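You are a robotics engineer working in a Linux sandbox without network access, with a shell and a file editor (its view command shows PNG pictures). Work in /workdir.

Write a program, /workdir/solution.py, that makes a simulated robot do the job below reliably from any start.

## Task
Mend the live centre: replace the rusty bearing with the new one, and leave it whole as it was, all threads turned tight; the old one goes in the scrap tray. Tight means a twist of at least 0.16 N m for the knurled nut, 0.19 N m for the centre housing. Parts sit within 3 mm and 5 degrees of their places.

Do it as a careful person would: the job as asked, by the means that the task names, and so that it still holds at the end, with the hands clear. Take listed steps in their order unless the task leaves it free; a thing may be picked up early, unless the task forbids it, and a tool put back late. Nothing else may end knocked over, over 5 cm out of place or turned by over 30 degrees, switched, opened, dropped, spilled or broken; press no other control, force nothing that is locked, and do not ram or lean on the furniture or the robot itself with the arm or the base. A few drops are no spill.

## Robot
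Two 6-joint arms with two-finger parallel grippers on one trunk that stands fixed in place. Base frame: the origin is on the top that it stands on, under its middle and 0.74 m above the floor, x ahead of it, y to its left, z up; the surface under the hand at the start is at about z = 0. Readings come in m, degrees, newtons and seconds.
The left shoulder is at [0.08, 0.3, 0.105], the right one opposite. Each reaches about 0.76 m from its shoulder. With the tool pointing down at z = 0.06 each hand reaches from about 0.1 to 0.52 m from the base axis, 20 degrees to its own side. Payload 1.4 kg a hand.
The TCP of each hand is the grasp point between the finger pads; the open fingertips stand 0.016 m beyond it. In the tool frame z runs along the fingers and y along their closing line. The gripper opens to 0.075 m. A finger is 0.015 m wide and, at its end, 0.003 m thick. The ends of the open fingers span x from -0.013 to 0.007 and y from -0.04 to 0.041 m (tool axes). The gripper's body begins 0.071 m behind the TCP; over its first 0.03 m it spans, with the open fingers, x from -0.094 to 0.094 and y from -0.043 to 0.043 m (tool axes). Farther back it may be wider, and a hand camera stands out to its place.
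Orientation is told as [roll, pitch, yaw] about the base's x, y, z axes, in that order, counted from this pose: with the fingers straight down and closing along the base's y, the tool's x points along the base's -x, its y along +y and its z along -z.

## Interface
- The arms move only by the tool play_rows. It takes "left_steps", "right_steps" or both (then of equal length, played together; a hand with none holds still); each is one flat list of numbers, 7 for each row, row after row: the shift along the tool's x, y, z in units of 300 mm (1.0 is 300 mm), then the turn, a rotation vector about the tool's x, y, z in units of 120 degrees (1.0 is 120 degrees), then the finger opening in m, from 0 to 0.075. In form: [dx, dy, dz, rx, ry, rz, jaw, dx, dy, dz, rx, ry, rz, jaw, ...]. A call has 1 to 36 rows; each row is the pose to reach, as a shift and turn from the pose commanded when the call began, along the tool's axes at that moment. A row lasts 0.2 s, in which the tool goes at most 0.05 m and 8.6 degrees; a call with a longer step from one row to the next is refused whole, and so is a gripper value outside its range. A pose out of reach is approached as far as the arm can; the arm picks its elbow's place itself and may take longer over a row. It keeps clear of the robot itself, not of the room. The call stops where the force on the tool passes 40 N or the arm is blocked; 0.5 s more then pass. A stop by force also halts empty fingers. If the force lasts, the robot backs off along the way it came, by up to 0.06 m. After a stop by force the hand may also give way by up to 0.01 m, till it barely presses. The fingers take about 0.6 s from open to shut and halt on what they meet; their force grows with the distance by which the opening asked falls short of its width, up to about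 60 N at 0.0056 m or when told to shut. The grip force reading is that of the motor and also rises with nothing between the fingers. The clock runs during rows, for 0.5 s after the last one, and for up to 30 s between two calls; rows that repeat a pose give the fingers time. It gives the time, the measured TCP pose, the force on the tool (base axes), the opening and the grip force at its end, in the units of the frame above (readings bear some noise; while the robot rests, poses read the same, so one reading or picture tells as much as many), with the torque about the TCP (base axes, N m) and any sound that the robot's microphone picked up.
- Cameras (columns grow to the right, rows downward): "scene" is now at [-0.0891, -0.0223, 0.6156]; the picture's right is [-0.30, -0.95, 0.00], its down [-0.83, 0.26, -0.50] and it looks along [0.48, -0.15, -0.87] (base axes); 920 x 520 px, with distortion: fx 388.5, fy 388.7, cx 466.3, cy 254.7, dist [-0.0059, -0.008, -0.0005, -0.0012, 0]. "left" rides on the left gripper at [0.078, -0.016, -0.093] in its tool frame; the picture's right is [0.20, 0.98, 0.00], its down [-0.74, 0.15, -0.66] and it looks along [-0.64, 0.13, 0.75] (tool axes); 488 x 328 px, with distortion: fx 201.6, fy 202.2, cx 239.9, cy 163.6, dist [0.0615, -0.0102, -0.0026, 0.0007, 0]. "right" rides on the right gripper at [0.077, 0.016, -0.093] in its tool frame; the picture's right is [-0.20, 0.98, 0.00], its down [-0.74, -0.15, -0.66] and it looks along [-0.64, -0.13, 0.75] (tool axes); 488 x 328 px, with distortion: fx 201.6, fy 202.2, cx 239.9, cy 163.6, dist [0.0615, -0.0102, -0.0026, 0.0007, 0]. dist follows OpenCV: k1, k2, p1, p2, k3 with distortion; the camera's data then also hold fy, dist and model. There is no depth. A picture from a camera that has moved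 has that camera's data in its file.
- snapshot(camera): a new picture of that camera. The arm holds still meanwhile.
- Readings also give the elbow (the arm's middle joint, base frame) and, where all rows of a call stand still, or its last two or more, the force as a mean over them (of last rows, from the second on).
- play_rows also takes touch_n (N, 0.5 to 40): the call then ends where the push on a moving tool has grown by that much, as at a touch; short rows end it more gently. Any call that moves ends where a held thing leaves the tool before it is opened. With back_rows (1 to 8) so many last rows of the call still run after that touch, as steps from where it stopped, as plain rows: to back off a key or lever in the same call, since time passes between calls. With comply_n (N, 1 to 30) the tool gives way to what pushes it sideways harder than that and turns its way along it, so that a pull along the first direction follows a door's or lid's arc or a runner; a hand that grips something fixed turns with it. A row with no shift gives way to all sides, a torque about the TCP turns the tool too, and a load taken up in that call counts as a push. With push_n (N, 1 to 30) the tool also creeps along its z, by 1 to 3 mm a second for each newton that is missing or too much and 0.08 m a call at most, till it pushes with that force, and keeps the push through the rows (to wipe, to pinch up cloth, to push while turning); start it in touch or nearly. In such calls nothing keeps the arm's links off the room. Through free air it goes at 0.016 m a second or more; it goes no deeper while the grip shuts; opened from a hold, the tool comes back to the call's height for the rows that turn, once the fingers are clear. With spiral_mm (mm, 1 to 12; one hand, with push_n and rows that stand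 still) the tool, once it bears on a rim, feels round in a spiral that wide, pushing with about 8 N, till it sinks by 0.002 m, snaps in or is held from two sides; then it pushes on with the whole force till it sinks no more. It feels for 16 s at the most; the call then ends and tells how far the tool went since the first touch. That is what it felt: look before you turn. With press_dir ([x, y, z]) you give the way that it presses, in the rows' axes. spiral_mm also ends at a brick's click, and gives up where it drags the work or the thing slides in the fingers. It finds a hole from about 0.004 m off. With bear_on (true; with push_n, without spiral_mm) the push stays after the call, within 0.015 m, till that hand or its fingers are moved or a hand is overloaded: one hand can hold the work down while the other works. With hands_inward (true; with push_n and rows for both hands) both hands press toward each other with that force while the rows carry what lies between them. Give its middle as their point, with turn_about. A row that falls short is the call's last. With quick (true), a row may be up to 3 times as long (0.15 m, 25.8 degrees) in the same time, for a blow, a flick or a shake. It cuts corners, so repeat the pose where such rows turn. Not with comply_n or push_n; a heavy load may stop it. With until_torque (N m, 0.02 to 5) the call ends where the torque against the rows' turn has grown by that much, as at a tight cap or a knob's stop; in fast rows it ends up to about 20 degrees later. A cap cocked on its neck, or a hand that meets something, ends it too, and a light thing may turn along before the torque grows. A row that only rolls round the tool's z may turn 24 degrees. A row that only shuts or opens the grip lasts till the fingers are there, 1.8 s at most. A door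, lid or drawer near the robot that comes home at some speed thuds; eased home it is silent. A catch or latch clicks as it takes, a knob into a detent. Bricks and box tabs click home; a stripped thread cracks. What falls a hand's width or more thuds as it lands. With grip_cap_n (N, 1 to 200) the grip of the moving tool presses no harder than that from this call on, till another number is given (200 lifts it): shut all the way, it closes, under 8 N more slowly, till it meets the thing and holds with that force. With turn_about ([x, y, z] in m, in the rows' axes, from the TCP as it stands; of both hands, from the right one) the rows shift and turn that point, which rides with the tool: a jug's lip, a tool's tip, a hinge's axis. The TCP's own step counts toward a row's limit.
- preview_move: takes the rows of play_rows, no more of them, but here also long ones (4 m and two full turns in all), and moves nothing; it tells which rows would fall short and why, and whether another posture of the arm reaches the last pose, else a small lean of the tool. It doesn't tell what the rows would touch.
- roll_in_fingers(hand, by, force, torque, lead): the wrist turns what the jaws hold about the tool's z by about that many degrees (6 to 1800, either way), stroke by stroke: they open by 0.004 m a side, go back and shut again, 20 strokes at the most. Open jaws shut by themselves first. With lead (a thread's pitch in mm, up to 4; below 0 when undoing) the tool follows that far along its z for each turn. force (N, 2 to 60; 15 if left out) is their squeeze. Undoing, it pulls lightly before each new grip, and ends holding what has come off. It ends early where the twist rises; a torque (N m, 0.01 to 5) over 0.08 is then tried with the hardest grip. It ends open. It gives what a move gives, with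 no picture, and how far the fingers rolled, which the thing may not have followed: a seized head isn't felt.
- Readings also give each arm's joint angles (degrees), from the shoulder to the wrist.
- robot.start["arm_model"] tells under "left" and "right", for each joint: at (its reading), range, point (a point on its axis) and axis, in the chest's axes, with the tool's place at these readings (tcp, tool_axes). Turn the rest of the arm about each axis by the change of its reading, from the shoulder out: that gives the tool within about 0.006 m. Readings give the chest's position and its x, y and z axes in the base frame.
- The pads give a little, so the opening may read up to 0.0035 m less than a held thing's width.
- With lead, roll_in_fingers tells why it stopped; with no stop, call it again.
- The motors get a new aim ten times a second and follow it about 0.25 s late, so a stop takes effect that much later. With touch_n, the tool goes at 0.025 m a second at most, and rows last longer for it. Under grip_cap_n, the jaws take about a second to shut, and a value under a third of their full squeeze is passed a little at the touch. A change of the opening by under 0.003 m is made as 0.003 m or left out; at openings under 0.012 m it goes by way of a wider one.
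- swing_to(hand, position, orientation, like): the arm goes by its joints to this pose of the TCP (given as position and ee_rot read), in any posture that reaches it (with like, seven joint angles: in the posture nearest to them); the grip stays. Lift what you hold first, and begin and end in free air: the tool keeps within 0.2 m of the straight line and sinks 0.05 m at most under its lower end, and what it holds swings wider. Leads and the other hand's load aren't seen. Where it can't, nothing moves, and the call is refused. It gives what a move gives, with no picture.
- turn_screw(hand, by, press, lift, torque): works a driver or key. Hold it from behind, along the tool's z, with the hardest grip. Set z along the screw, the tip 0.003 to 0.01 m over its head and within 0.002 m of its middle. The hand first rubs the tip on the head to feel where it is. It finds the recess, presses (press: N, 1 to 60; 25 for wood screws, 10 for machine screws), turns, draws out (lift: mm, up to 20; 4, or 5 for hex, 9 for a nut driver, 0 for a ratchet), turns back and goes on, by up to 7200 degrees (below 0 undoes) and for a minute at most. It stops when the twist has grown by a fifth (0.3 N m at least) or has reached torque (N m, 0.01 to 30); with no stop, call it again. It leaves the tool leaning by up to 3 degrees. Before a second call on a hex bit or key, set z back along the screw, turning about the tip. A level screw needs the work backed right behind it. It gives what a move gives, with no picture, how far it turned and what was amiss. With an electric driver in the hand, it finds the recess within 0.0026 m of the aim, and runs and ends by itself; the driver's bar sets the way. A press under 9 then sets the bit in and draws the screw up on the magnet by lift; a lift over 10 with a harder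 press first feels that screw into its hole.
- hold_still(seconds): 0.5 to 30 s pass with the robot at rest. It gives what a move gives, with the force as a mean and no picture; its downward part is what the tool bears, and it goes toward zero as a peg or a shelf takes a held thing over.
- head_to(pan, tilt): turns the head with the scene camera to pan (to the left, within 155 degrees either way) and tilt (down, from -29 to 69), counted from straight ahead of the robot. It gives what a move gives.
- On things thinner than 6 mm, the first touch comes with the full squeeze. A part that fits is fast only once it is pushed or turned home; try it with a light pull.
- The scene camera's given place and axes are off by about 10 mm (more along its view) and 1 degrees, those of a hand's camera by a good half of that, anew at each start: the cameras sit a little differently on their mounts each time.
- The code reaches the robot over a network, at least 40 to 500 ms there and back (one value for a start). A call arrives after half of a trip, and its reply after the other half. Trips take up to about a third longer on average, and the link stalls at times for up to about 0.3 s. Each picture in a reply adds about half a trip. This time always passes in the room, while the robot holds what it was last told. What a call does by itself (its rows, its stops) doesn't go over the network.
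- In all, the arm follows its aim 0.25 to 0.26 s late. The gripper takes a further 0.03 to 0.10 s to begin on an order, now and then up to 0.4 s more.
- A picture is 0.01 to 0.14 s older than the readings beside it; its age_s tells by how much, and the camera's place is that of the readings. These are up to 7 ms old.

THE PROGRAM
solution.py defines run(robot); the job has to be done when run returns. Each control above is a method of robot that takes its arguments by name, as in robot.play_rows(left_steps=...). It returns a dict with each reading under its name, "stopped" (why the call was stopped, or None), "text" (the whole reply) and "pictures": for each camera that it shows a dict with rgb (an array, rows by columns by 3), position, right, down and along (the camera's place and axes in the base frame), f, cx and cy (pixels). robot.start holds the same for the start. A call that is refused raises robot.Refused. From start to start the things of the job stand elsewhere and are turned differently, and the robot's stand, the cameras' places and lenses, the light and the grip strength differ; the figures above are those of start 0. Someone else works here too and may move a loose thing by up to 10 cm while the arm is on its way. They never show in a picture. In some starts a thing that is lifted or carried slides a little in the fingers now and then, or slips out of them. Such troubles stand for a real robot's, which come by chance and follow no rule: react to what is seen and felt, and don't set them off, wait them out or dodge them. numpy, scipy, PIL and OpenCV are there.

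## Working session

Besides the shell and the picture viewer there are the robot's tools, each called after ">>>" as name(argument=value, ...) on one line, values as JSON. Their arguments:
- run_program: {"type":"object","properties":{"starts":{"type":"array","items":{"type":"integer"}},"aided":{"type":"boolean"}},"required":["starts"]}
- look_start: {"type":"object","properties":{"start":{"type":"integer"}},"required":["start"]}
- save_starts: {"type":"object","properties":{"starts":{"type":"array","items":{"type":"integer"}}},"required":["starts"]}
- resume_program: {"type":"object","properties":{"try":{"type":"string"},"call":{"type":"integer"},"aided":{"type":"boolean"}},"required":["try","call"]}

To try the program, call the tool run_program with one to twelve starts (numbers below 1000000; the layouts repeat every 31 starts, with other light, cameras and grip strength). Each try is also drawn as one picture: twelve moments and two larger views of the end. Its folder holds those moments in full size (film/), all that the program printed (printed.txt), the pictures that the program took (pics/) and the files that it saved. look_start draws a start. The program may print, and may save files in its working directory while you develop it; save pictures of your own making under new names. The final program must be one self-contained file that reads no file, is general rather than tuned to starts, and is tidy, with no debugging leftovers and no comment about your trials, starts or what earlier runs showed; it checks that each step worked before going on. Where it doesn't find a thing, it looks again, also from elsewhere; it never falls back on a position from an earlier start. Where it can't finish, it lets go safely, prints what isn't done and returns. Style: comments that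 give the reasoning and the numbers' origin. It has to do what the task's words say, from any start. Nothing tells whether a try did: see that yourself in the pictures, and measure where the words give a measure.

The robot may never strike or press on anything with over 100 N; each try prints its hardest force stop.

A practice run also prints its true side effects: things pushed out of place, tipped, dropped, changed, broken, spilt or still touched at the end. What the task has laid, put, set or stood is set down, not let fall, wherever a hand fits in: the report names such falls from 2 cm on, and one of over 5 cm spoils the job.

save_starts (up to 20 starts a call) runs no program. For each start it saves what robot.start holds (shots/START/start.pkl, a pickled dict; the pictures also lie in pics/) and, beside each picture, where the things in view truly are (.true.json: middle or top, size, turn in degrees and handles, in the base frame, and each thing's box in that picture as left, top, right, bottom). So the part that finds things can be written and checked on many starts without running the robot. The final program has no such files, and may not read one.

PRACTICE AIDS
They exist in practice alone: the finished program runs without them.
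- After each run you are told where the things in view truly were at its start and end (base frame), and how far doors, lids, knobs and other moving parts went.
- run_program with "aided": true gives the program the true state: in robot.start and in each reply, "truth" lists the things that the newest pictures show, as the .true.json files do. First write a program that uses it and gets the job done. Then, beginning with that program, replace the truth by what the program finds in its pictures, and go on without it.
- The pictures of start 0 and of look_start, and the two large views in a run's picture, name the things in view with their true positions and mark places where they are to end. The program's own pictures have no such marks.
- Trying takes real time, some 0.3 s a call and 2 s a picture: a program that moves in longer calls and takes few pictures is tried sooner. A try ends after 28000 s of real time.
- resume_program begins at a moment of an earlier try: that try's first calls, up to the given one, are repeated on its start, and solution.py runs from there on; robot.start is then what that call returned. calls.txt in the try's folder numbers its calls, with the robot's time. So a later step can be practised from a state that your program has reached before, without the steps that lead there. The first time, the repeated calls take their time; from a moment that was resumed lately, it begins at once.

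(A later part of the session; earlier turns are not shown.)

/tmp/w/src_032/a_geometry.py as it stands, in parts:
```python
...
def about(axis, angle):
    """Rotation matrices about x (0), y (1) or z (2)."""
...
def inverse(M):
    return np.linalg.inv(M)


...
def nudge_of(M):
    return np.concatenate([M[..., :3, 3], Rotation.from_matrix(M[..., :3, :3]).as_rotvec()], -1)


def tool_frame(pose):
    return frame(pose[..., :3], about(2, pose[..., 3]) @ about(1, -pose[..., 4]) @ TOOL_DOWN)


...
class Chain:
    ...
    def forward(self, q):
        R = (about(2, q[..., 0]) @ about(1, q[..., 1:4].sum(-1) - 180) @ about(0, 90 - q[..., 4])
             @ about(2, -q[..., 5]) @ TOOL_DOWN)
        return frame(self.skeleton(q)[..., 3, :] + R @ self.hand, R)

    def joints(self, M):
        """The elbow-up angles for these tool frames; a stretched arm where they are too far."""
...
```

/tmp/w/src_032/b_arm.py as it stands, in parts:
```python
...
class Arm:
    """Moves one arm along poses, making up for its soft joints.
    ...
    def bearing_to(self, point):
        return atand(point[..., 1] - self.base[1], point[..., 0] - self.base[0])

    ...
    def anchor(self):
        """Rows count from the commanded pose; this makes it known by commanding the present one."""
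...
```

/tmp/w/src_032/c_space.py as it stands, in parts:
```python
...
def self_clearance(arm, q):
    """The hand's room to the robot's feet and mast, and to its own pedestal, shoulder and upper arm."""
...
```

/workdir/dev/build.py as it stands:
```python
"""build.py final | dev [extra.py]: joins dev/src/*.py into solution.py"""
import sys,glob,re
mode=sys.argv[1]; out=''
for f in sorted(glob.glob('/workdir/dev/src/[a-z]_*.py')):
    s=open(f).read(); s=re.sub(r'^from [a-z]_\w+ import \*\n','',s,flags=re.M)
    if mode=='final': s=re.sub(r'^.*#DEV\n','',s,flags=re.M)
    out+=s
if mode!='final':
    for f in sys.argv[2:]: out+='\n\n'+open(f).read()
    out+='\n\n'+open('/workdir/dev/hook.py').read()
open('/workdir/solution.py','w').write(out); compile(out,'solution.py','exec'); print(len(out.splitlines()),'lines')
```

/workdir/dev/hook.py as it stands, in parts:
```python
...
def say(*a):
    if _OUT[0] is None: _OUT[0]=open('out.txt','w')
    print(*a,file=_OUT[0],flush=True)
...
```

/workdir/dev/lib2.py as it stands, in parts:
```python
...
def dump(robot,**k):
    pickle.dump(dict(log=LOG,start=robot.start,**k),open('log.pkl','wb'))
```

>>> run_program(starts=[69,50,72,75,35,61,55,68,101,102,103,104], aided=true)

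```text
start 69: the program ran to its end; ended at 830 s after 513 calls; force stops 0; side effects: none; picture: runs/032_start69/film.png
truly, at the start (base frame, m): new bearing middle [0.144, -0.199, 0.006], turned 69.0 degrees; centre housing middle [0.212, -0.156, 0.124], turned -45.0 degrees; scrap top [0.453, -0.382, 0.004], turned -43.0 degrees; scrap tray middle [0.453, -0.382, 0.013], turned -43.0 degrees; leaflet middle [0.332, 0.076, 0.133], turned -28.0 degrees
truly, at the end (base frame, m): new bearing middle [0.212, -0.155, 0.058], turned -140.0 degrees; black distance ring middle [0.212, -0.156, 0.093], turned -33.0 degrees; red bearing middle [0.212, -0.156, 0.102], turned -40.0 degrees; knurled nut middle [0.212, -0.156, 0.121], turned -17.0 degrees; centre housing middle [0.212, -0.156, 0.124], turned -178.0 degrees; rusty bearing middle [0.453, -0.381, 0.01], turned -98.0 degrees; scrap top [0.453, -0.382, 0.004], turned -43.0 degrees; leaflet middle [0.332, 0.076, 0.133], turned -28.0 degrees
New bearing: the fingers shut to 53 mm, which is not its width; trying again.
The new bearing did not go on; trying again.
The new bearing did not go on; trying again.
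The distance ring did not go on; trying again.
The knurled nut did not go on; trying again.
The knurled nut is tight.
The centre housing is tight.
The live centre is mended.

start 50: the program ran to its end; ended at 848 s after 445 calls; force stops 0; side effects: none; picture: runs/032_start50/film.png
truly, at the start (base frame, m): new bearing middle [0.01, -0.108, 0.006], turned 46.0 degrees; centre housing middle [0.212, -0.156, 0.124], turned -45.0 degrees; scrap top [0.453, -0.382, 0.004], turned -43.0 degrees; scrap tray middle [0.453, -0.382, 0.013], turned -43.0 degrees; leaflet middle [0.306, 0.046, 0.133], turned -43.0 degrees
truly, at the end (base frame, m): centre housing middle [0.212, -0.156, 0.124], turned -179.0 degrees; rusty bearing middle [0.452, -0.381, 0.01], turned -179.0 degrees; scrap top [0.453, -0.382, 0.004], turned -43.0 degrees; leaflet middle [0.306, 0.046, 0.133], turned -43.0 degrees
The new bearing did not go on; trying again.
The knurled nut is tight.
The centre housing is tight.
The live centre is mended.

start 72: the program ran to its end; ended at 289 s after 180 calls; force stops 0; side effects: none; picture: runs/032_start72/film.png
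truly, at the start (base frame, m): new bearing middle [0.112, -0.075, 0.006], turned 68.0 degrees; centre housing middle [0.14, -0.16, 0.124], turned -90.0 degrees; scrap tray middle [0.15, -0.49, 0.013], turned -88.0 degrees; leaflet middle [0.355, -0.071, 0.133], turned -87.0 degrees
truly, at the end (base frame, m): new bearing middle [0.112, -0.075, 0.006], turned 68.0 degrees; brass sleeve middle [0.14, -0.16, 0.07], turned -89.0 degrees; thrust race middle [0.14, -0.16, 0.083], turned -89.0 degrees; red bearing middle [0.14, -0.16, 0.102], turned -88.0 degrees; green seal middle [0.14, -0.16, 0.11], turned -88.0 degrees; knurled nut middle [-0.001, -0.056, 0.015], turned 8.0 degrees; centre housing middle [0.098, -0.651, 0.078], turned 33.0 degrees; rusty bearing middle [0.14, -0.16, 0.058], turned -89.0 degrees; scrap top [0.15, -0.49, 0.004], turned -88.0 degrees; leaflet middle [0.355, -0.071, 0.133], turned -87.0 degrees
Knurled nut: the knurled nut slipped out; trying again.
Looking for the knurled nut.
Knurled nut: the hand has no room there; trying again.
Knurled nut: the hand has no room there; trying again.
Knurled nut: the hand has no room there; trying again.
Knurled nut: the hand has no room there; trying again.
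Knurled nut: the hand has no room there; trying again.
Knurled nut: the hand has no room there; trying again.
Knurled nut: the hand has no room there; trying again.
Knurled nut: the hand has no room there; trying again.
Knurled nut: the hand has no room there; trying again.
Knurled nut: the hand has no room there; trying again.
Knurled nut: the hand has no room there; trying again.
Knurled nut: the hand has no room there; trying again.
Knurled nut: the hand has no room there; trying again.
Knurled nut: the hand has no room there; trying again.
Not done: the knurled nut would not go where it belongs.

start 75: the program ran to its end; ended at 921 s after 529 calls; force stops 0; side effects: none; picture: runs/032_start75/film.png
truly, at the start (base frame, m): new bearing middle [0.259, -0.177, 0.006], turned 34.0 degrees; centre housing middle [0.19, -0.21, 0.124], turned -90.0 degrees; scrap top [0.2, -0.54, 0.004], turned -88.0 degrees; leaflet middle [0.465, -0.127, 0.133], turned -100.0 degrees; scrap tray middle [0.2, -0.54, 0.013], turned -88.0 degrees
truly, at the end (base frame, m): centre housing middle [0.19, -0.21, 0.124], turned 141.0 degrees; rusty bearing middle [0.201, -0.535, 0.01], turned -175.0 degrees; scrap top [0.2, -0.54, 0.004], turned -88.0 degrees; leaflet middle [0.465, -0.127, 0.133], turned -100.0 degrees
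The brass spacer did not go on; trying again.
The distance ring did not go on; trying again.
The knurled nut did not go on; trying again.
The knurled nut did not go on; trying again.
The knurled nut did not go on; trying again.
The knurled nut did not go on; trying again.
The knurled nut did not go on; trying again.
The knurled nut did not go on; trying again.
The knurled nut is tight.
The centre housing did not go on; trying again.
The centre housing is tight.
The live centre is mended.

start 35: the program ran to its end; ended at 411 s after 294 calls; force stops 0; side effects: none; picture: runs/032_start35/film.png
truly, at the start (base frame, m): new bearing middle [0.029, -0.181, 0.006], turned 107.0 degrees; centre housing middle [0.212, -0.156, 0.124], turned -45.0 degrees; scrap top [0.453, -0.382, 0.004], turned -43.0 degrees; scrap tray middle [0.453, -0.382, 0.013], turned -43.0 degrees; leaflet middle [0.449, -0.003, 0.133], turned -39.0 degrees
truly, at the end (base frame, m): new bearing middle [0.029, -0.181, 0.006], turned 107.0 degrees; brass sleeve middle [0.132, 0.029, 0.007], turned -11.0 degrees; thrust race middle [0.266, -0.077, 0.006], turned -56.0 degrees; black distance ring middle [0.329, -0.12, 0.004], turned -110.0 degrees; red bearing middle [0.179, -0.028, 0.005], turned -23.0 degrees; green seal middle [0.269, -0.27, 0.004], turned -80.0 degrees; knurled nut middle [0.119, -0.075, 0.006], turned 28.0 degrees; centre housing middle [0.235, -0.476, 0.078], turned 94.0 degrees; rusty bearing middle [0.45, -0.384, 0.01], turned -175.0 degrees; scrap top [0.453, -0.382, 0.004], turned -43.0 degrees; leaflet middle [0.449, -0.003, 0.133], turned -39.0 degrees
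New bearing: the arm would meet the robot's own body; trying again.
New bearing: the arm was stopped on its way; trying again.
New bearing: the arm was stopped on its way; trying again.
New bearing: the arm was stopped on its way; trying again.
New bearing: the arm was stopped on its way; trying again.
New bearing: a finger came down on something; trying again.
New bearing: the arm would meet the robot's own body; trying again.
New bearing: the arm would meet the robot's own body; trying again.
New bearing: the arm would meet the robot's own body; trying again.
New bearing: the arm would meet the robot's own body; trying again.
New bearing: the hand has no room there; trying again.
New bearing: the hand has no room there; trying again.
New bearing: the hand has no room there; trying again.
New bearing: the hand has no room there; trying again.
New bearing: the hand has no room there; trying again.
New bearing: the hand has no room there; trying again.
Not done: the new bearing would not go where it belongs.

start 61: the program ran to its end; ended at 789 s after 485 calls; force stops 0; side effects: none; picture: runs/032_start61/film.png
truly, at the start (base frame, m): new bearing middle [0.066, -0.137, 0.006], turned 152.0 degrees; centre housing middle [0.141, -0.085, 0.124], turned -45.0 degrees; scrap top [0.382, -0.311, 0.004], turned -43.0 degrees; scrap tray middle [0.382, -0.311, 0.013], turned -43.0 degrees; leaflet middle [0.254, 0.074, 0.133], turned -31.0 degrees
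truly, at the end (base frame, m): centre housing middle [0.141, -0.085, 0.124], turned -144.0 degrees; rusty bearing middle [0.379, -0.309, 0.01], turned -116.0 degrees; scrap top [0.382, -0.311, 0.004], turned -43.0 degrees; leaflet middle [0.254, 0.074, 0.133], turned -31.0 degrees; scrap tray middle [0.382, -0.311, 0.013], turned -43.0 degrees
New bearing: the arm would meet the robot's own body; trying again.
The new bearing did not go on; trying again.
The new bearing did not go on; trying again.
The knurled nut is tight.
Centre housing: the arm would meet the robot's own body; trying again.
Centre housing: the arm would meet the robot's own body; trying again.
The centre housing is tight.
The live centre is mended.

start 55: the program ran to its end; ended at 900 s after 480 calls; force stops 1, the hardest at 40 N; side effects: none; picture: runs/032_start55/film.png
truly, at the start (base frame, m): new bearing middle [0.238, 0.222, 0.006], turned 104.0 degrees; centre housing middle [0.19, -0.11, 0.124], turned -90.0 degrees; scrap top [0.2, -0.44, 0.004], turned -88.0 degrees; scrap tray middle [0.2, -0.44, 0.013], turned -88.0 degrees; leaflet middle [0.389, -0.031, 0.133], turned -91.0 degrees
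truly, at the end (base frame, m): new bearing middle [0.19, -0.11, 0.058], turned 101.0 degrees; brass sleeve middle [0.19, -0.11, 0.07], turned 155.0 degrees; black distance ring middle [0.19, -0.11, 0.093], turned -80.0 degrees; green seal middle [0.19, -0.11, 0.11], turned -85.0 degrees; knurled nut middle [0.19, -0.11, 0.121], turned -51.0 degrees; centre housing middle [0.19, -0.11, 0.124], turned 136.0 degrees; rusty bearing middle [0.198, -0.438, 0.01], turned 162.0 degrees; scrap top [0.2, -0.44, 0.004], turned -88.0 degrees; leaflet middle [0.389, -0.031, 0.133], turned -91.0 degrees; scrap tray middle [0.2, -0.44, 0.013], turned -88.0 degrees
New bearing: the arm would meet the robot's own body; trying again.
The knurled nut did not go on; trying again.
The knurled nut is tight.
The centre housing is tight.
The live centre is mended.

start 68: the program ran to its end; ended at 782 s after 469 calls; force stops 0; side effects: none; picture: runs/032_start68/film.png
truly, at the start (base frame, m): new bearing middle [0.019, -0.16, 0.006], turned -3.0 degrees; centre housing middle [0.212, -0.156, 0.124], turned -45.0 degrees; scrap top [0.453, -0.382, 0.004], turned -43.0 degrees; scrap tray middle [0.453, -0.382, 0.013], turned -43.0 degrees; leaflet middle [0.378, -0.011, 0.133], turned -34.0 degrees
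truly, at the end (base frame, m): centre housing middle [0.212, -0.156, 0.124], turned 170.0 degrees; rusty bearing middle [0.456, -0.382, 0.01], turned -27.0 degrees; scrap top [0.453, -0.382, 0.004], turned -43.0 degrees; leaflet middle [0.378, -0.011, 0.133], turned -34.0 degrees
Rusty bearing: the rusty bearing slipped out; trying again.
The knurled nut did not go on; trying again.
The knurled nut is tight.
The centre housing is tight.
The live centre is mended.

start 101: the program ran to its end; ended at 918 s after 584 calls; force stops 0; side effects: none; picture: runs/032_start101/film.png
truly, at the start (base frame, m): new bearing middle [0.136, 0.23, 0.006], turned 113.0 degrees; centre housing middle [0.19, 0.09, 0.124], turned -90.0 degrees; scrap top [0.2, -0.24, 0.004], turned -88.0 degrees; leaflet middle [0.456, 0.195, 0.133], turned -76.0 degrees; scrap tray middle [0.2, -0.24, 0.013], turned -88.0 degrees
truly, at the end (base frame, m): centre housing middle [0.19, 0.09, 0.124], turned 136.0 degrees; rusty bearing middle [0.179, -0.242, 0.01], turned 178.0 degrees; scrap top [0.2, -0.24, 0.004], turned -88.0 degrees; leaflet middle [0.456, 0.195, 0.133], turned -76.0 degrees; scrap tray middle [0.2, -0.24, 0.013], turned -88.0 degrees
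Knurled nut: the knurled nut slipped out; trying again.
Brass spacer: the brass spacer slipped out; trying again.
New bearing: the new bearing slipped out; trying again.
New bearing: it does not come off; trying again.
New bearing: the fingers shut to 26 mm, which is not its width; trying again.
Looking for the new bearing.
The knurled nut is tight.
The centre housing is tight.
The live centre is mended.

start 102: the program ran to its end; ended at 787 s after 463 calls; force stops 1, the hardest at 40 N; side effects: none; picture: runs/032_start102/film.png
truly, at the start (base frame, m): new bearing middle [0.135, 0.129, 0.006], turned 16.0 degrees; centre housing middle [0.19, -0.06, 0.124], turned -90.0 degrees; scrap tray middle [0.2, -0.39, 0.013], turned -88.0 degrees; leaflet middle [0.419, -0.011, 0.133], turned -94.0 degrees
truly, at the end (base frame, m): centre housing middle [0.19, -0.06, 0.124], turned 139.0 degrees; rusty bearing middle [0.2, -0.381, 0.01], turned 140.0 degrees; scrap top [0.2, -0.39, 0.004], turned -88.0 degrees; leaflet middle [0.419, -0.011, 0.133], turned -94.0 degrees; scrap tray middle [0.2, -0.39, 0.013], turned -88.0 degrees
The knurled nut is tight.
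The centre housing is tight.
The live centre is mended.

start 103: the program ran to its end; ended at 838 s after 521 calls; force stops 0; side effects: none; picture: runs/032_start103/film.png
truly, at the start (base frame, m): new bearing middle [0.112, -0.075, 0.006], turned 68.0 degrees; centre housing middle [0.14, -0.16, 0.124], turned -90.0 degrees; scrap top [0.15, -0.49, 0.004], turned -88.0 degrees; scrap tray middle [0.15, -0.49, 0.013], turned -88.0 degrees; leaflet middle [0.355, -0.071, 0.133], turned -87.0 degrees
truly, at the end (base frame, m): centre housing middle [0.14, -0.16, 0.124], turned 179.0 degrees; rusty bearing middle [0.148, -0.489, 0.01], turned 154.0 degrees; scrap top [0.15, -0.49, 0.004], turned -88.0 degrees; leaflet middle [0.355, -0.071, 0.133], turned -87.0 degrees
The brass spacer did not go on; trying again.
The knurled nut is tight.
The centre housing is tight.
The live centre is mended.

start 104: the program ran to its end; ended at 898 s after 476 calls; force stops 0; side effects: none; picture: runs/032_start104/film.png
truly, at the start (base frame, m): new bearing middle [0.157, -0.045, 0.006], turned -154.0 degrees; centre housing middle [0.14, -0.16, 0.124], turned -90.0 degrees; scrap top [0.15, -0.49, 0.004], turned -88.0 degrees; leaflet middle [0.431, -0.144, 0.133], turned -94.0 degrees; scrap tray middle [0.15, -0.49, 0.013], turned -88.0 degrees
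truly, at the end (base frame, m): centre housing middle [0.14, -0.16, 0.124], turned 173.0 degrees; rusty bearing middle [0.146, -0.488, 0.01], turned 152.0 degrees; scrap top [0.15, -0.49, 0.004], turned -88.0 degrees; leaflet middle [0.431, -0.144, 0.133], turned -94.0 degrees
The knurled nut did not go on; trying again.
The knurled nut is tight.
The centre housing is tight.
The live centre is mended.
```

```bash
cd /workdir/runs; n=$(grep -n "=== new bearing" 032_start35/out.txt | head -1 | cut -d: -f1); sed -n "$n,$((n+75))p" 032_start35/out.txt | cut -c1-330
```

```text
=== new bearing: mount
  stance yaw_rel -40 tilt -10 room 2
    #190 t=333.4 play_ r n=18 p=[44.9, -165.5, 60.2] e=[-1.6, 8.7, 62.6] F=[1.3, 3.3, 0.6] Tz=-0.05 o=0.0529 g=0.0 ["right hand out of reach, approached as far as the arm can: row 16 (row 16: the arm would meet the robot's body; short by 0.011 m and 2.0 degrees)"]
PRINT New bearing: the arm would meet the robot's own body; trying again.
=== new bearing: mount
   REFUSED swing_to it found no way there; nothing moved
    #191 t=334.7 play_ r n=3 p=[43.2, -165.1, 60.0] e=[-1.7, 8.5, 63.4] F=[0.6, -0.9, -0.1] Tz=0.01 o=0.0559 g=0.0 
    #192 t=335.8 head_ r n=0 p=[43.1, -165.0, 60.0] e=[-1.7, 8.5, 63.4] F=[0.6, -1.1, 0.4] Tz=0.04 o=0.0559 g=0.1 
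    #193 snapshot scene
  feet [0.77: o0.77 c0.67 t1.00] [-0.0022, 0.0034, -0.0011, -0.0147, -0.0012, -0.0034]
  stance yaw_rel -35 tilt 0 room -6
   REFUSED swing_to it found no way there; nothing moved
    #194 t=337.5 play_ r n=5 p=[41.6, -166.3, 56.7] e=[-2.6, 5.1, 65.4] F=[0.8, 1.8, 0.7] Tz=-0.01 o=0.0529 g=0.0 ["right hand out of reach, approached as far as the arm can: row 3 (row 3: the arm would meet the robot's body; short by 0.01 m and 6.0 degrees)"]
PRINT New bearing: the arm was stopped on its way; trying again.
=== new bearing: mount
   REFUSED swing_to it found no way there; nothing moved
    #195 t=339.3 play_ r n=3 p=[41.8, -164.0, 54.6] e=[-1.6, 3.4, 65.3] F=[-0.6, 2.4, 1.8] Tz=-0.03 o=0.0559 g=0.0 
    #196 t=340.1 swing r n=0 p=[41.8, -164.5, 54.7] e=[-1.7, 3.4, 65.3] F=[0.3, -0.6, -0.1] Tz=-0.01 o=0.0559 g=0.0 
    #197 t=341.1 play_ r n=2 p=[41.3, -164.3, 61.4] e=[-2.2, 3.3, 65.6] F=[0.5, -0.1, -2.1] Tz=0.05 o=0.0559 g=0.1 
    #198 t=342.2 head_ r n=0 p=[41.4, -164.2, 61.6] e=[-2.2, 3.2, 65.5] F=[0.6, -0.4, -1.3] Tz=0.04 o=0.0559 g=0.0 
    #199 snapshot scene
  feet [1.00: o1.00 c0.83 t1.00] [-0.0039, 0.0047, 0.0048, -0.0155, -0.0015, -0.0034]
  stance yaw_rel -40 tilt -20 room -1
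    #200 t=343.8 play_ r n=6 p=[43.1, -166.8, 58.9] e=[-2.2, 6.4, 65.5] F=[-0.8, -2.6, -0.9] Tz=-0.06 o=0.0529 g=0.0 ["right hand out of reach, approached as far as the arm can: row 3 (row 3: the arm would meet the robot's body; short by 0.008 m and 6.0 degrees)"]
PRINT New bearing: the arm was stopped on its way; trying again.
=== new bearing: mount
   REFUSED swing_to it found no way there; nothing moved
    #201 t=345.0 play_ r n=3 p=[42.2, -166.9, 59.3] e=[-1.1, 6.9, 66.0] F=[-0.6, 0.3, -1.1] Tz=-0.04 o=0.0559 g=0.1 
    #202 t=346.1 head_ r n=0 p=[42.3, -166.7, 59.4] e=[-1.0, 6.9, 66.0] F=[-0.6, -1.2, -1.3] Tz=-0.04 o=0.0559 g=0.1 
    #203 snapshot scene
  feet [0.89: o0.89 c0.69 t1.00] [-0.0023, 0.0053, 0.0091, -0.0167, -0.0057, -0.0019]
  stance yaw_rel -35 tilt -30 room -1
   REFUSED swing_to it found no way there; nothing moved
    #204 t=347.8 play_ r n=7 p=[40.3, -165.9, 63.1] e=[-1.0, 10.0, 67.1] F=[-0.9, -1.8, -1.7] Tz=-0.05 o=0.0529 g=0.0 ["right hand out of reach, approached as far as the arm can: row 3 (row 3: the arm would meet the robot's body; short by 0.004 m and 6.0 degrees)"]
PRINT New bearing: the arm was stopped on its way; trying again.
=== new bearing: mount
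   REFUSED swing_to it found no way there; nothing moved
    #205 t=349.1 play_ r n=3 p=[40.2, -165.5, 66.6] e=[-1.7, 11.0, 67.2] F=[2.3, -3.4, -0.3] Tz=0.01 o=0.0559 g=0.0 
    #206 t=350.2 head_ r n=0 p=[40.2, -165.4, 66.6] e=[-1.7, 11.0, 67.3] F=[0.6, -2.3, -1.8] Tz=-0.03 o=0.0559 g=0.0 
    #207 snapshot scene
  feet [0.85: o0.85 c0.68 t1.00] [-0.0019, 0.0057, 0.0098, -0.0164, -0.0067, -0.0016]
  stance yaw_rel 30 tilt -20 room -5
   REFUSED swing_to it found no way there; nothing moved
    #208 t=354.6 play_ r n=22 p=[32.7, -141.9, 204.3] e=[-15.0, -6.6, 141.2] F=[-0.6, 0.4, 1.4] Tz=-0.05 o=0.0529 g=0.0 ['right hand out of reach, approached as far as the arm can: row 15 (row 15: joint 4 at its end (1 is at the shoulder); short by 0.011 m and 4.0 degrees)']
PRINT New bearing: the arm was stopped on its way; trying again.
=== new bearing: mount
    #209 t=355.4 swing r n=0 p=[31.8, -142.1, 204.1] e=[-14.8, -6.8, 141.2] F=[-0.9, 0.1, 0.2] Tz=-0.05 o=0.0529 g=0.0 
    #210 t=356.6 play_ r n=3 p=[33.2, -143.0, 205.9] e=[-7.6, -14.2, 140.5] F=[-1.3, 0.7, 0.9] Tz=-0.03 o=0.0559 g=0.1 
    #211 t=357.7 head_ r n=0 p=[33.0, -143.0, 205.9] e=[-7.6, -14.2, 140.6] F=[-0.6, -1.2, 1.2] Tz=-0.01 o=0.0559 g=0.1 
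    #212 snapshot scene
  feet [0.97: o0.97 c0.88 t1.00] [-0.0037, 0.0063, 0.0085, -0.0149, -0.0035, -0.0024]
  stance yaw_rel 30 tilt -20 room -5
    #213 t=361.2 play_ r n=11 p=[36.7, -171.1, 49.7] e=[-2.5, 20.4, 134.7] F=[-1.2, 0.3, 1.0] Tz=0.01 o=0.0529 g=0.1 
    #214 snapshot right
  loose new bearing [1.00: o1.00 c1.00 t0.53] [0.0321, -0.1822, 0.0011, 0.0] off [ 2.84 -1.56  1.07] tint [-0.23 -1.16 -0.1 ]
    #215 t=363.1 play_ r n=5 p=[40.1, -172.1, 28.5] e=[-2.5, 20.3, 135.0] F=[-0.2, 0.4, 2.1] Tz=-0.04 o=0.0529 g=0.1 
    #216 t=363.9 play_ r n=4 p=[39.8, -172.3, 28.0] e=[-2.5, 20.3, 135.1] F=[0.3, 0.3, 1.6] Tz=-0.04 o=0.0529 g=0.2 ["right hand out of reach, approached as far as the arm can: row 1 (row 1: the arm would meet the robot's body; short by 0.01 m and 1.0 degrees)"]
  touch: over 7.5 depth 5 side [1.58 0.54]
PRINT New bearing: a finger came down on something; trying again.
=== new bearing: mount
    #217 t=364.7 swing r n=0 p=[39.6, -172.5, 28.1] e=[-2.4, 20.3, 135.1] F=[-0.4, 0.2, 0.1] Tz=0.01 o=0.0529 g=0.0 
    #218 t=366.4 play_ r n=3 p=[39.7, -172.1, 27.5] e=[-2.3, 20.4, 135.1] F=[0.0, -1.7, 0.6] Tz=-0.03 o=0.0559 g=0.0 
    #219 t=367.4 play_ r n=4 p=[39.3, -170.7, 48.9] e=[-2.4, 20.1, 135.1] F=[-0.2, 0.9, -1.2] Tz=-0.02 o=0.0559 g=0.1 ["right hand out of reach, approached as far as the arm can: row 2 (row 2: the arm would meet the robot's body; short by 0.011 m and 0.0 degrees)"]
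PRINT New bearing: the arm would meet the robot's own body; trying again.
=== new bearing: mount
   REFUSED swing_to it found no way there; nothing moved
    #220 t=368.5 play_ r n=2 p=[40.0, -171.6, 49.6] e=[-2.3, 20.4, 135.1] F=[-0.7, 0.8, -1.7] Tz=-0.05 o=0.0559 g=0.1 
   REFUSED swing_to it found no way there; nothing moved
    #221 t=369.5 play_ r n=2 p=[39.4, -170.0, 61.6] e=[-2.4, 19.9, 135.4] F=[-0.8, -0.1, -2.8] Tz=-0.02 o=0.0559 g=0.1 ["right hand out of reach, approached as far as the arm can: row 1 (row 1: the arm would meet the robot's body; short by 0.008 m and 0.0 degrees)"]
    #222 t=370.6 head_ r n=0 p=[39.7, -169.8, 62.0] e=[-2.3, 19.9, 135.7] F=[0.1, 1.1, -2.0] Tz=-0.05 o=0.0559 g=0.0 
    #223 snapshot scene
  feet [0.87: o0.87 c0.87 t1.00] [-0.0042, 0.0059, 0.011, -0.015, -0.0047, -0.006]
  stance yaw_rel 25 tilt -30 room -3
   REFUSED swing_to it found no way there; nothing moved
    #224 t=372.0 play_ r n=5 p=[39.8, -169.7, 62.1] e=[-2.2, 19.8, 135.7] F=[-0.5, 0.2, -1.2] Tz=-0.01 o=0.0529 g=0.0 ["right hand out of reach, approached as far as the arm can: row 2 (row 2: the arm would meet the robot's body; short by 0.003 m and 5.0 degrees)"]
    #225 snapshot right
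```

```bash
cd /workdir/runs; grep -h -B6 -A3 "force on the tool\|passed 40\|40 N" 032_start55/out.txt | cut -c1-330 | head -40; echo ------; grep -h -B6 -A3 "force on the tool\|passed 40\|40 N" 032_start102/out.txt | cut -c1-330 | head -40; grep -h "stopped in\|would meet" 032_*/out.txt | sed 's/.*g=[0-9.]* //' | sed 's/[0-9.]\+/N/g' | sort | uniq -c | sort -rn | cut -c1-330
```

```text
    #237 t=458.9 play_ r n=12 p=[81.9, -84.2, 44.2] e=[-2.3, -32.1, 147.4] F=[0.7, -0.8, 1.4] Tz=0.05 o=0.0441 g=0.1 
    #238 snapshot right
  loose brass spacer [0.91: o0.91 c0.99 t0.64] [0.0845, -0.0905, 0.0023, -0.0] off [-4.49  1.68  2.72] tint [-0.15  0.56  0.16]
    #239 t=460.8 play_ r n=3 p=[75.0, -88.0, 25.2] e=[-0.8, -31.7, 146.6] F=[1.0, -2.0, 9.4] Tz=0.03 o=0.0441 g=0.0 
    #240 t=462.2 play_ r n=3 p=[80.5, -82.1, 25.5] e=[-2.5, -32.1, 147.3] F=[-0.5, -2.8, -0.5] Tz=-0.09 o=0.0441 g=0.0 
    #241 t=463.7 play_ r n=3 p=[80.6, -80.5, 30.2] e=[-3.7, -32.4, 148.0] F=[-0.8, 0.1, -1.9] Tz=-0.01 o=0.0441 g=0.0 
    #242 t=465.1 play_ r n=4 p=[80.1, -80.4, 25.2] e=[-2.8, -32.8, 147.4] F=[1.2, -0.4, 3.4] Tz=0.01 o=0.0441 g=0.0 ['stopped in row 3 (right hand): the force on the tool passed its limit at 40 N (the readings are from after the stop); the commanded pose is now the measured one']
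  touch: over 4.8 depth 5 side [0.15 0.77]
    #243 t=466.1 swing r n=0 p=[80.1, -80.4, 25.2] e=[-2.8, -32.9, 147.3] F=[-0.3, -0.6, 1.4] Tz=-0.01 o=0.0441 g=0.1 
    #244 t=468.1 play_ r n=3 p=[79.9, -80.1, 25.1] e=[-2.5, -32.8, 147.3] F=[0.0, -1.9, 0.5] Tz=0.02 o=0.0248 g=32.6 
------
=== brass spacer: park
  stance yaw_rel 0 tilt 0 room 29
    #162 t=305.4 play_ r n=7 p=[189.5, -54.6, 157.9] e=[-0.6, -1.6, 64.4] F=[0.9, 3.8, 2.7] Tz=0.08 o=0.0504 g=0.0 
    #163 t=307.3 play_ r n=6 p=[187.4, -51.1, 81.5] e=[-0.6, -2.0, 63.9] F=[-0.1, 0.5, 1.1] Tz=0.09 o=0.0504 g=0.2 
    #164 snapshot right
  fixture [1.00: o1.00 c1.00 t0.69]  [-0.13  0.65  0.24  1.15 -0.97  2.11  8.54 -5.08  3.05 -0.12 -0.56] shift [-0.28  0.15  0.09 -0.02  0.  ]
    #165 t=309.1 play_ r n=3 p=[187.2, -50.9, 81.1] e=[-0.5, -2.2, 63.8] F=[0.0, -1.0, 0.9] Tz=-0.02 o=0.0295 g=0.0 ['stopped in row 2 (right hand): the force on the tool passed its limit at 40 N (the readings are from after the stop); the commanded pose is now the measured one']
    #166 t=310.0 swing r n=0 p=[187.4, -51.0, 81.2] e=[-0.4, -2.2, 63.8] F=[-0.4, 0.4, 0.6] Tz=0.0 o=0.0324 g=0.1 
    #167 t=311.5 play_ r n=3 p=[186.9, -50.9, 81.3] e=[-0.6, -2.2, 63.8] F=[0.6, 0.2, -0.8] Tz=0.02 o=0.05 g=0.2 
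    #168 t=312.6 play_ r n=2 p=[188.7, -53.5, 81.4] e=[-0.4, -1.7, 63.8] F=[-2.0, -2.7, -1.5] Tz=-0.04 o=0.05 g=0.0 
     36 ['stopped in row N (right hand): the torque grew by the amount asked; the commanded pose is now the measured one']
     36   stroke turned N by -N stopped in row N (right hand): the torque grew by the amount asked; the commanded pose is now the measured one
     34 ["right hand out of reach, approached as far as the arm can: row N (row N: the arm would meet the robot's body; short by N m and N degrees)"]
      7 PRINT New bearing: the arm would meet the robot's own body; trying againN
      4 ['stopped in row N (left hand): the torque grew by the amount asked; the commanded pose is now the measured one']
      4   stroke turned N by -N stopped in row N (left hand): the torque grew by the amount asked; the commanded pose is now the measured one
      2 ['stopped in row N (right hand): the held thing left the tool; the commanded pose is now the measured one']
      2 ['stopped in row N (right hand): the force on the tool passed its limit at N N (the readings are from after the stop); the commanded pose is now the measured one']
      2 ['stopped in row N (left hand): the held thing left the tool; the commanded pose is now the measured one']
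      2 PRINT Centre housing: the arm would meet the robot's own body; trying againN
      1 ['heard: thud', 'stopped in row N (right hand): the held thing left the tool; the commanded pose is now the measured one']
      1 ['heard: thud', 'stopped in row N (left hand): the held thing left the tool; the commanded pose is now the measured one']
```

```bash
cd /workdir; grep -l preview_move dev/*.py dev/*/*.py /tmp/w/*.py runs/*/solution.py 2>/dev/null | grep -v "runs/0[23]" | head -20; ls dev; ls runs | cut -d_ -f1 | uniq -c | tr '\n' ' '
```

```text
dev/e7.py
dev/e8.py
dev/x4.py
dev/x6.py
dev/x7.py
dev/src/c_space.py
runs/011_start0/solution.py
runs/011_start1/solution.py
runs/011_start22/solution.py
runs/011_start4/solution.py
runs/012_start1/solution.py
runs/012_start22/solution.py
__pycache__
aims.py
arm3.py
build.py
dry.py
dset.py
e1.py
e10.py
e2.py
e3.py
e4.py
e5.py
e6.py
e7.py
e8.py
e9.py
ed.py
fing.py
fit_body.py
fit_body2.py
fit_err.py
fixcal.py
hook.py
kin.py
kin2.py
lib0.py
lib1.py
lib2.py
logs.py
m1.py
mkset.py
mont.py
replay.py
src
vis0.py
vis1.py
viz.py
x1.py
x2.py
x3.py
x4.py
x5.py
x6.py
x7.py
x8.py
x9.py
      1 003       1 004       1 005       6 006       1 007       1 008       1 009       1 010       4 011       2 012       1 013       1 014       1 015       1 016      12 017       2 018      10 019       9 020       1 021       1 022       2 023      12 024       2 025       6 026       1 027       2 028       6 029      12 030      12 031      12 032 
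```

```bash
cd /workdir; cat dev/x6.py | head -60; ls runs/011_start0 runs/012_start1; head -c 1500 runs/011_start0/printed.txt; echo; head -40 dev/fit_body2.py
```

```text
import re
def run(robot):
    job=Job(robot); job.map_table(); arm=job.arms[1]; rng=np.random.default_rng(int(job.fixture[1]*1e5)%1000); D=[]
    arm.line(np.r_[0.3,-0.3,0.25,0,20],rest=1)
    M0=arm.chain.forward(arm.aim)
    for k in range(330):
        kind='ABC'[k%3]; yaw,tilt=rng.uniform(-110,110),rng.choice([0,0,0,0,-20,-10,10,20])
        if kind=='A':
            z=rng.choice([0.017,0.017,0.045,0.06,0.08]); b=rng.uniform(25,75) if rng.random()<.5 else -rng.uniform(25,130); a=arm.base+0.27*about(2,b)[:2,0]; e=arm.base+0.06*about(2,b)[:2,0]
        elif kind=='B':
            z=rng.choice([0.017,0.017,0.045,0.07]); e=np.array([0.06,rng.uniform(0.2,0.24)]); a=e+0.2*about(2,rng.uniform(-65,-30))[:2,0]
        else:
            z=rng.choice([0.017,0.017,0.045,0.1,0.16]); e=np.zeros(2); d=rng.uniform(-60,20) if rng.random()<.6 else rng.uniform(-170,-120); a=0.22*about(2,d)[:2,0]
        ba=arm.bearing_to(a)
        P=[np.r_[arm.base+0.27*about(2,ba*f)[:2,0],0.15,ba*f,0] for f in (0.5,1)]+[np.r_[a,z,ba+yaw,tilt],np.r_[e,z,ba+yaw,tilt]]; P=np.array(P)
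        rows=nudge_of(inverse(M0)@tool_frame(P)); rows=np.c_[rows[:,:3]/0.3,rows[:,3:]/np.radians(120),[0.05]*4]
        try: t=robot.preview_move(right_steps=rows.ravel().tolist())['text']
        except robot.Refused: continue
        m=re.findall(r'row (\d+): ([^;]*); short by ([\d.]+) m',t); D.append((kind,P[2],P[3],m))
    _pk.dump((D,job.arms[0].q),open('pre.pkl','wb'))
runs/011_start0:
calls.txt
film
film.png
out.txt
pics
printed.txt
solution.py

runs/012_start1:
calls.txt
film
film.png
out.txt
pics
pre.pkl
printed.txt
solution.py

import sys,builtins,pickle,collections,glob; sys.path[:0]=['/workdir/dev','/workdir/dev/src']
builtins.say=lambda *a:None
from g_job import *
from scipy.optimize import least_squares
np.set_printoptions(precision=1,suppress=True,linewidth=200)
class R: start=pickle.load(open('/workdir/shots/1/start.pkl','rb'))
arm=Arm(R,'right'); arm.error[:]=0
P=pickle.load(open('/tmp/w/P.pkl','rb'))['A']
for f in glob.glob('/workdir/runs/022*/pre.pkl'):
    for p,b,m in pickle.load(open(f,'rb')):
        if len(m)==1 and m[0][0]=='3' and 'body' in m[0][1]: P.append(p+np.r_[about(2,b)[:2,0]*float(m[0][2]),0,0,0])
P=np.array(P); q=arm.joints(P); chain=arm.chain; balls=hand_balls(arm)[:-1]
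hand,bones=apply(chain.forward(q),balls[:,:3]),chain.skeleton(q)
off,upper=hand-bones[:,:1],bones[:,1:2]-bones[:,:1]; along=np.clip((off*upper).sum(-1,keepdims=True)/chain.links[0]**2,0,1)
def parts_(x): return np.array([(d-balls[:,3]).min(-1) for d in (distances(hand,[block(chain.base,FOOT,0,x[0])])[...,0]+x[1],distances(hand,[block(chain.base,radius=x[2],top=x[3])])[...,0],norm(off)-x[4],norm(off-along*upper)-x[5])])
for x0 in ([0.062,0,0.072,0.07,0.053,0.032],[0.062,0,0.05,0.09,0.053,0.032]):
    s=least_squares(lambda x:parts_(x).min(0).astype(float)*1000,x0,loss='cauchy',f_scale=4,diff_step=1e-2); print(s.x*1000,np.percentile(s.fun,[0,2,10,50,90,98,100]),np.bincount(parts_(s.x).argmin(0)))
x=[0.062,0,0.065,0.07,0.053,0.032]; print(np.percentile(parts_(x).min(0)*1000,[0,2,10,50,90,98,100]))
O=[]
for s in (1,22):
    for k,a,e,m in pickle.load(open(f'/workdir/runs/025_start{s}/pre.pkl','rb'))[0]:
        if len(m)==1 and m[0][0]=='4' and 'other' in m[0][1]: O.append(e+(a-e)*float(m[0][2])/norm((a-e)[:3]))
O=np.array(O); c,r=body(arm,arm.joints(O)); ob=np.array([0.06,0.3])
d=distances(c,[block(ob,FOOT,0,0.062),block(ob-[0.06,0],(0.06,0),0.055,0.7),block(ob+[0.1,0],(0.12,0),0.09,0.7,bottom=0.35)])-r[:,None]
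print(np.sort(d.min((1,2)))*1000); i=d.min((1,2)).argsort()[-6:]; 
for j in i: b=d[j].min(1).argmin(); print(O[j]*[1e3,1e3,1e3,1,1],b,c[j,b]*1000)
```

```bash
cd /workdir; cat > dev/x10.py <<'EOF'
import re
def run(robot):
    arm=Arm(robot,'right'); arm.error=arm.error*0; arm.anchor(); M0=arm.chain.forward(arm.aim)
    def pre(P,jaw=0.05):
        rows=nudge_of(inverse(M0)@tool_frame(np.array(P))); rows=np.c_[rows[:,:3]/0.3,rows[:,3:]/np.radians(120),[jaw]*len(P)]
        t=_time.time(); r=robot.preview_move(right_steps=rows.ravel().tolist())['text']; return r,_time.time()-t
    def P(b,r,z,yaw,tilt): return np.r_[arm.base+r*about(2,b)[:2,0],z,b+yaw,tilt]
    way=[P(0,0.27,0.15,0,0),P(50,0.27,0.15,0,0),P(98,0.22,0.06,-35,-5)]
    for r in (0.12,0.113,0.10,0.07):
        say(r,*pre(way+[P(98,r,0.06,-35,-5)]))
    for jaw in (0.0,0.03,0.075):
        say(jaw,*pre(way+[P(98,0.1,0.06,-35,-5)],jaw))
    say('fine',*pre(way+[P(98,r,0.06,-35,-5) for r in np.arange(0.155,0.12,-0.0015)]))
    say('multi',*pre(way+[P(98,0.1,0.06,-35,-5),P(98,0.22,0.06,-35,-5),P(98,0.22,0.02,-35,-5),P(98,0.1,0.02,-35,-5),P(98,0.22,0.02,-35,-5),P(98,0.22,0.06,-35,-5),P(98,0.1,0.06,-35,-5)]))
EOF
python3 dev/build.py dev dev/x10.py
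```

```text
1909 lines
```

>>> run_program(starts=[4], aided=true)

```text
start 4: the program ran to its end; ended at 3 s after 10 calls; force stops 0; side effects: none; picture: runs/033_start4/film.png
truly, at the start (base frame, m): new bearing middle [0.029, -0.181, 0.006], turned 107.0 degrees; centre housing middle [0.212, -0.156, 0.124], turned -45.0 degrees; scrap top [0.453, -0.382, 0.004], turned -43.0 degrees; scrap tray middle [0.453, -0.382, 0.013], turned -43.0 degrees; leaflet middle [0.449, -0.003, 0.133], turned -39.0 degrees
truly, at the end (base frame, m): new bearing middle [0.029, -0.181, 0.006], turned 107.0 degrees; centre housing middle [0.212, -0.156, 0.124], turned -45.0 degrees; scrap top [0.453, -0.382, 0.004], turned -43.0 degrees; scrap tray middle [0.453, -0.382, 0.013], turned -43.0 degrees; leaflet middle [0.449, -0.003, 0.133], turned -39.0 degrees
```

```bash
cd /workdir; grep -v "^    #" runs/033_start4/out.txt | cut -c1-1200
```

```text
        T new bearing [0.029, -0.181, 0.006] tilt 0 z [0.0, 0.011]
        T centre housing [0.212, -0.156, 0.124] tilt 0 z [0.046, 0.202]
        T scrap tray [0.453, -0.382, 0.013] tilt 0 z [0.0, 0.025]
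        T leaflet [0.449, -0.003, 0.133] tilt 0 z [0.0, 0.265]
0.12 right hand would fall short: row 3, 4 (row 3: the arm would meet the robot's body; short by 0.024 m and 1.0 degrees; no clear posture reaches the last pose from here) 0.4452402591705322
0.113 right hand would fall short: row 3, 4 (row 3: the arm would meet the robot's body; short by 0.024 m and 1.0 degrees; no clear posture reaches the last pose from here) 0.4226715564727783
0.1 right hand would fall short: row 3, 4 (row 3: the arm would meet the robot's body; short by 0.024 m and 1.0 degrees; no clear posture reaches the last pose from here) 0.4405355453491211
0.07 right hand would fall short: row 3, 4 (row 3: the arm would meet the robot's body; short by 0.024 m and 1.0 degrees; no clear posture reaches the last pose from here) 0.3904895782470703
0.0 right hand would fall short: row 3, 4 (row 3: the arm would meet the robot's body; short by 0.024 m and 1.0 degrees; no clear posture reaches the last pose from here) 0.3996453285217285
0.03 right hand would fall short: row 3, 4 (row 3: the arm would meet the robot's body; short by 0.024 m and 1.0 degrees; no clear posture reaches the last pose from here) 0.4179353713989258
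0.075 right hand would fall short: row 3, 4 (row 3: the arm would meet the robot's body; short by 0.024 m and 1.0 degrees; no clear posture reaches the last pose from here) 0.36322522163391113
fine right hand would fall short: row 3, 4, 16, 17, 18, 19, 20, 21, 22, 23, 24, 25, 26, 27 (row 3: the arm would meet the robot's body; short by 0.024 m and 1.0 degrees; no clear posture reaches the last pose from here) 0.4938528537750244
multi right hand would fall short: row 3, 4, 5, 6, 7, 8, 9, 10 (row 3: the arm would meet the robot's body; short by 0.024 m and 1.0 degrees; no clear posture reaches the last pose from here) 0.656724214553833
END sim 0.9 calls 10 real 5 cpu 0
```

```bash
cd /workdir; sed -i 's/P(98,/P(60,/g; s/P(50,0.27/P(30,0.27/; s/np.arange(0.155,0.12,-0.0015)/np.arange(0.155,0.11,-0.0015)/' dev/x10.py; python3 dev/build.py dev dev/x10.py
```

```text
1909 lines
```

>>> run_program(starts=[4], aided=true)

```text
start 4: the program ran to its end; ended at 3 s after 10 calls; force stops 0; side effects: none; picture: runs/034_start4/film.png
truly, at the start (base frame, m): new bearing middle [0.029, -0.181, 0.006], turned 107.0 degrees; centre housing middle [0.212, -0.156, 0.124], turned -45.0 degrees; scrap top [0.453, -0.382, 0.004], turned -43.0 degrees; scrap tray middle [0.453, -0.382, 0.013], turned -43.0 degrees; leaflet middle [0.449, -0.003, 0.133], turned -39.0 degrees
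truly, at the end (base frame, m): new bearing middle [0.029, -0.181, 0.006], turned 107.0 degrees; centre housing middle [0.212, -0.156, 0.124], turned -45.0 degrees; scrap top [0.453, -0.382, 0.004], turned -43.0 degrees; scrap tray middle [0.453, -0.382, 0.013], turned -43.0 degrees; leaflet middle [0.449, -0.003, 0.133], turned -39.0 degrees
```

```bash
cd /workdir; grep -v "^    #\| T " runs/034_start4/out.txt | cut -c1-1200
```

```text
0.12 every row is in reach 0.30849552154541016
0.113 every row is in reach 0.37078070640563965
0.1 every row is in reach 0.303424596786499
0.07 right hand would fall short: row 4 (row 4: the arm would meet the robot's body; short by 0.022 m and 0.0 degrees; no clear posture reaches the last pose from here) 0.33859992027282715
0.0 every row is in reach 0.26863527297973633
0.03 every row is in reach 0.3133072853088379
0.075 every row is in reach 0.2879970073699951
fine every row is in reach 0.32315587997436523
multi every row is in reach 0.34529733657836914
END sim 0.9 calls 10 real 4 cpu 0
```

```bash
cd /workdir; cat > dev/x10.py <<'EOF'
import re
def run(robot):
    arm=Arm(robot,'right'); arm.error=arm.error*0; arm.anchor(); M0=arm.chain.forward(arm.aim); D=[]
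    rng=np.random.default_rng(int(abs(robot.start['right_position'][0])*1e5)); t0=_time.time(); 
    def P(b,r,z,yaw,tilt): return np.r_[arm.base+r*about(2,b)[:2,0],z,b+yaw,tilt]
    def ok(ps):
        q=arm.chain.joints(tool_frame(ps)); return ((q>arm.chain.limits[0]+2)&(q<arm.chain.limits[1]-2)).all(-1), self_clearance(arm,q)
    b0=float(arm.bearing_to(arm.pose))
    while _time.time()-t0<420:
        kind=rng.choice(list('FFFGMMPP')); yaw,tilt=rng.uniform(-112,112),rng.choice([0,0,rng.uniform(-35,35),rng.uniform(-35,35)])
        z=rng.choice([0.016,0.016,rng.uniform(0.016,0.08),rng.uniform(0.016,0.08)])
        if kind=='F':
            s=rng.choice([1,-1]); e=arm.base+[rng.uniform(-0.06,0.06),s*0.08]; a=e+0.13*about(2,s*rng.uniform(50,110))[:2,0]
        elif kind=='G':
            e=arm.base+[0.02,rng.uniform(-0.12,0.12)]; a=e+0.15*about(2,rng.uniform(-20,20))[:2,0]
        elif kind=='M':
            z=rng.choice([z,z,rng.uniform(0.08,0.2)]); e=np.zeros(2); a=0.17*about(2,rng.uniform(-170,20))[:2,0]
        else:
            z=rng.uniform(0.06,0.25); b=rng.uniform(-100,60); a=arm.base+0.22*about(2,b)[:2,0]; e=arm.base+0.03*about(2,b)[:2,0]
            if z>0.15: tilt=rng.uniform(0,50); yaw*=0.5
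        ba=float(arm.bearing_to(a)); be=float(arm.bearing_to((a+e)/2)) if kind!='P' else ba
        A,E=np.r_[a,z,be+yaw,tilt],np.r_[e,z,be+yaw,tilt]; line=np.linspace(A,E,40); able,c=ok(line)
        k=np.argmax(c<0)
        if c[0]<0.02 or not k or not able[:min(k+3,40)].all(): continue
        top=np.r_[a,max(z,0.11),A[3:]]
        W=[P(b0+(ba-b0)*f,r,0.13,yaw*f,0) for f,r in ((0.33,0.25),(0.66,0.2),(1,0.18))] if kind!='M' or ba>85 else [P((b0+ba)/2*0.8,0.28,0.13,0,0),P(min(ba,45),0.3,0.13,yaw/2,0)]
        W=np.array(W+[top,A,E]); way=np.vstack([np.linspace(p,q,6) for p,q in zip(W[:-2],W[1:-1])]); able,c=ok(way)
        if not able.all() or c.min()<0.005: continue
        jaw=rng.choice([0.025,0.04,0.055,0.07])
        rows=nudge_of(inverse(M0)@tool_frame(W)); rows=np.c_[rows[:,:3]/0.3,rows[:,3:]/np.radians(120),[jaw]*len(W)]
        try: t=robot.preview_move(right_steps=rows.ravel().tolist())['text']
        except robot.Refused: continue
        D.append((kind,A,E,jaw,len(W),t))
    _pk.dump(D,open('pre.pkl','wb'))
EOF
python3 dev/build.py dev dev/x10.py
```

```text
1929 lines
```

>>> run_program(starts=[4,9], aided=true)

```text
start 4: the program ran to its end; ended at 296 s after 1098 calls; force stops 0; side effects: none; picture: runs/035_start4/film.png
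truly, at the start (base frame, m): new bearing middle [0.029, -0.181, 0.006], turned 107.0 degrees; centre housing middle [0.212, -0.156, 0.124], turned -45.0 degrees; scrap top [0.453, -0.382, 0.004], turned -43.0 degrees; scrap tray middle [0.453, -0.382, 0.013], turned -43.0 degrees; leaflet middle [0.449, -0.003, 0.133], turned -39.0 degrees
truly, at the end (base frame, m): new bearing middle [0.029, -0.181, 0.006], turned 107.0 degrees; centre housing middle [0.212, -0.156, 0.124], turned -45.0 degrees; scrap top [0.453, -0.382, 0.004], turned -43.0 degrees; scrap tray middle [0.453, -0.382, 0.013], turned -43.0 degrees; leaflet middle [0.449, -0.003, 0.133], turned -39.0 degrees

start 9: the program ran to its end; ended at 381 s after 940 calls; force stops 0; side effects: none; picture: runs/035_start9/film.png
truly, at the start (base frame, m): new bearing middle [0.135, 0.129, 0.006], turned 16.0 degrees; centre housing middle [0.19, -0.06, 0.124], turned -90.0 degrees; scrap tray middle [0.2, -0.39, 0.013], turned -88.0 degrees; leaflet middle [0.419, -0.011, 0.133], turned -94.0 degrees
truly, at the end (base frame, m): new bearing middle [0.135, 0.129, 0.006], turned 16.0 degrees; centre housing middle [0.19, -0.06, 0.124], turned -90.0 degrees; scrap tray middle [0.2, -0.39, 0.013], turned -88.0 degrees; leaflet middle [0.419, -0.011, 0.133], turned -94.0 degrees
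```

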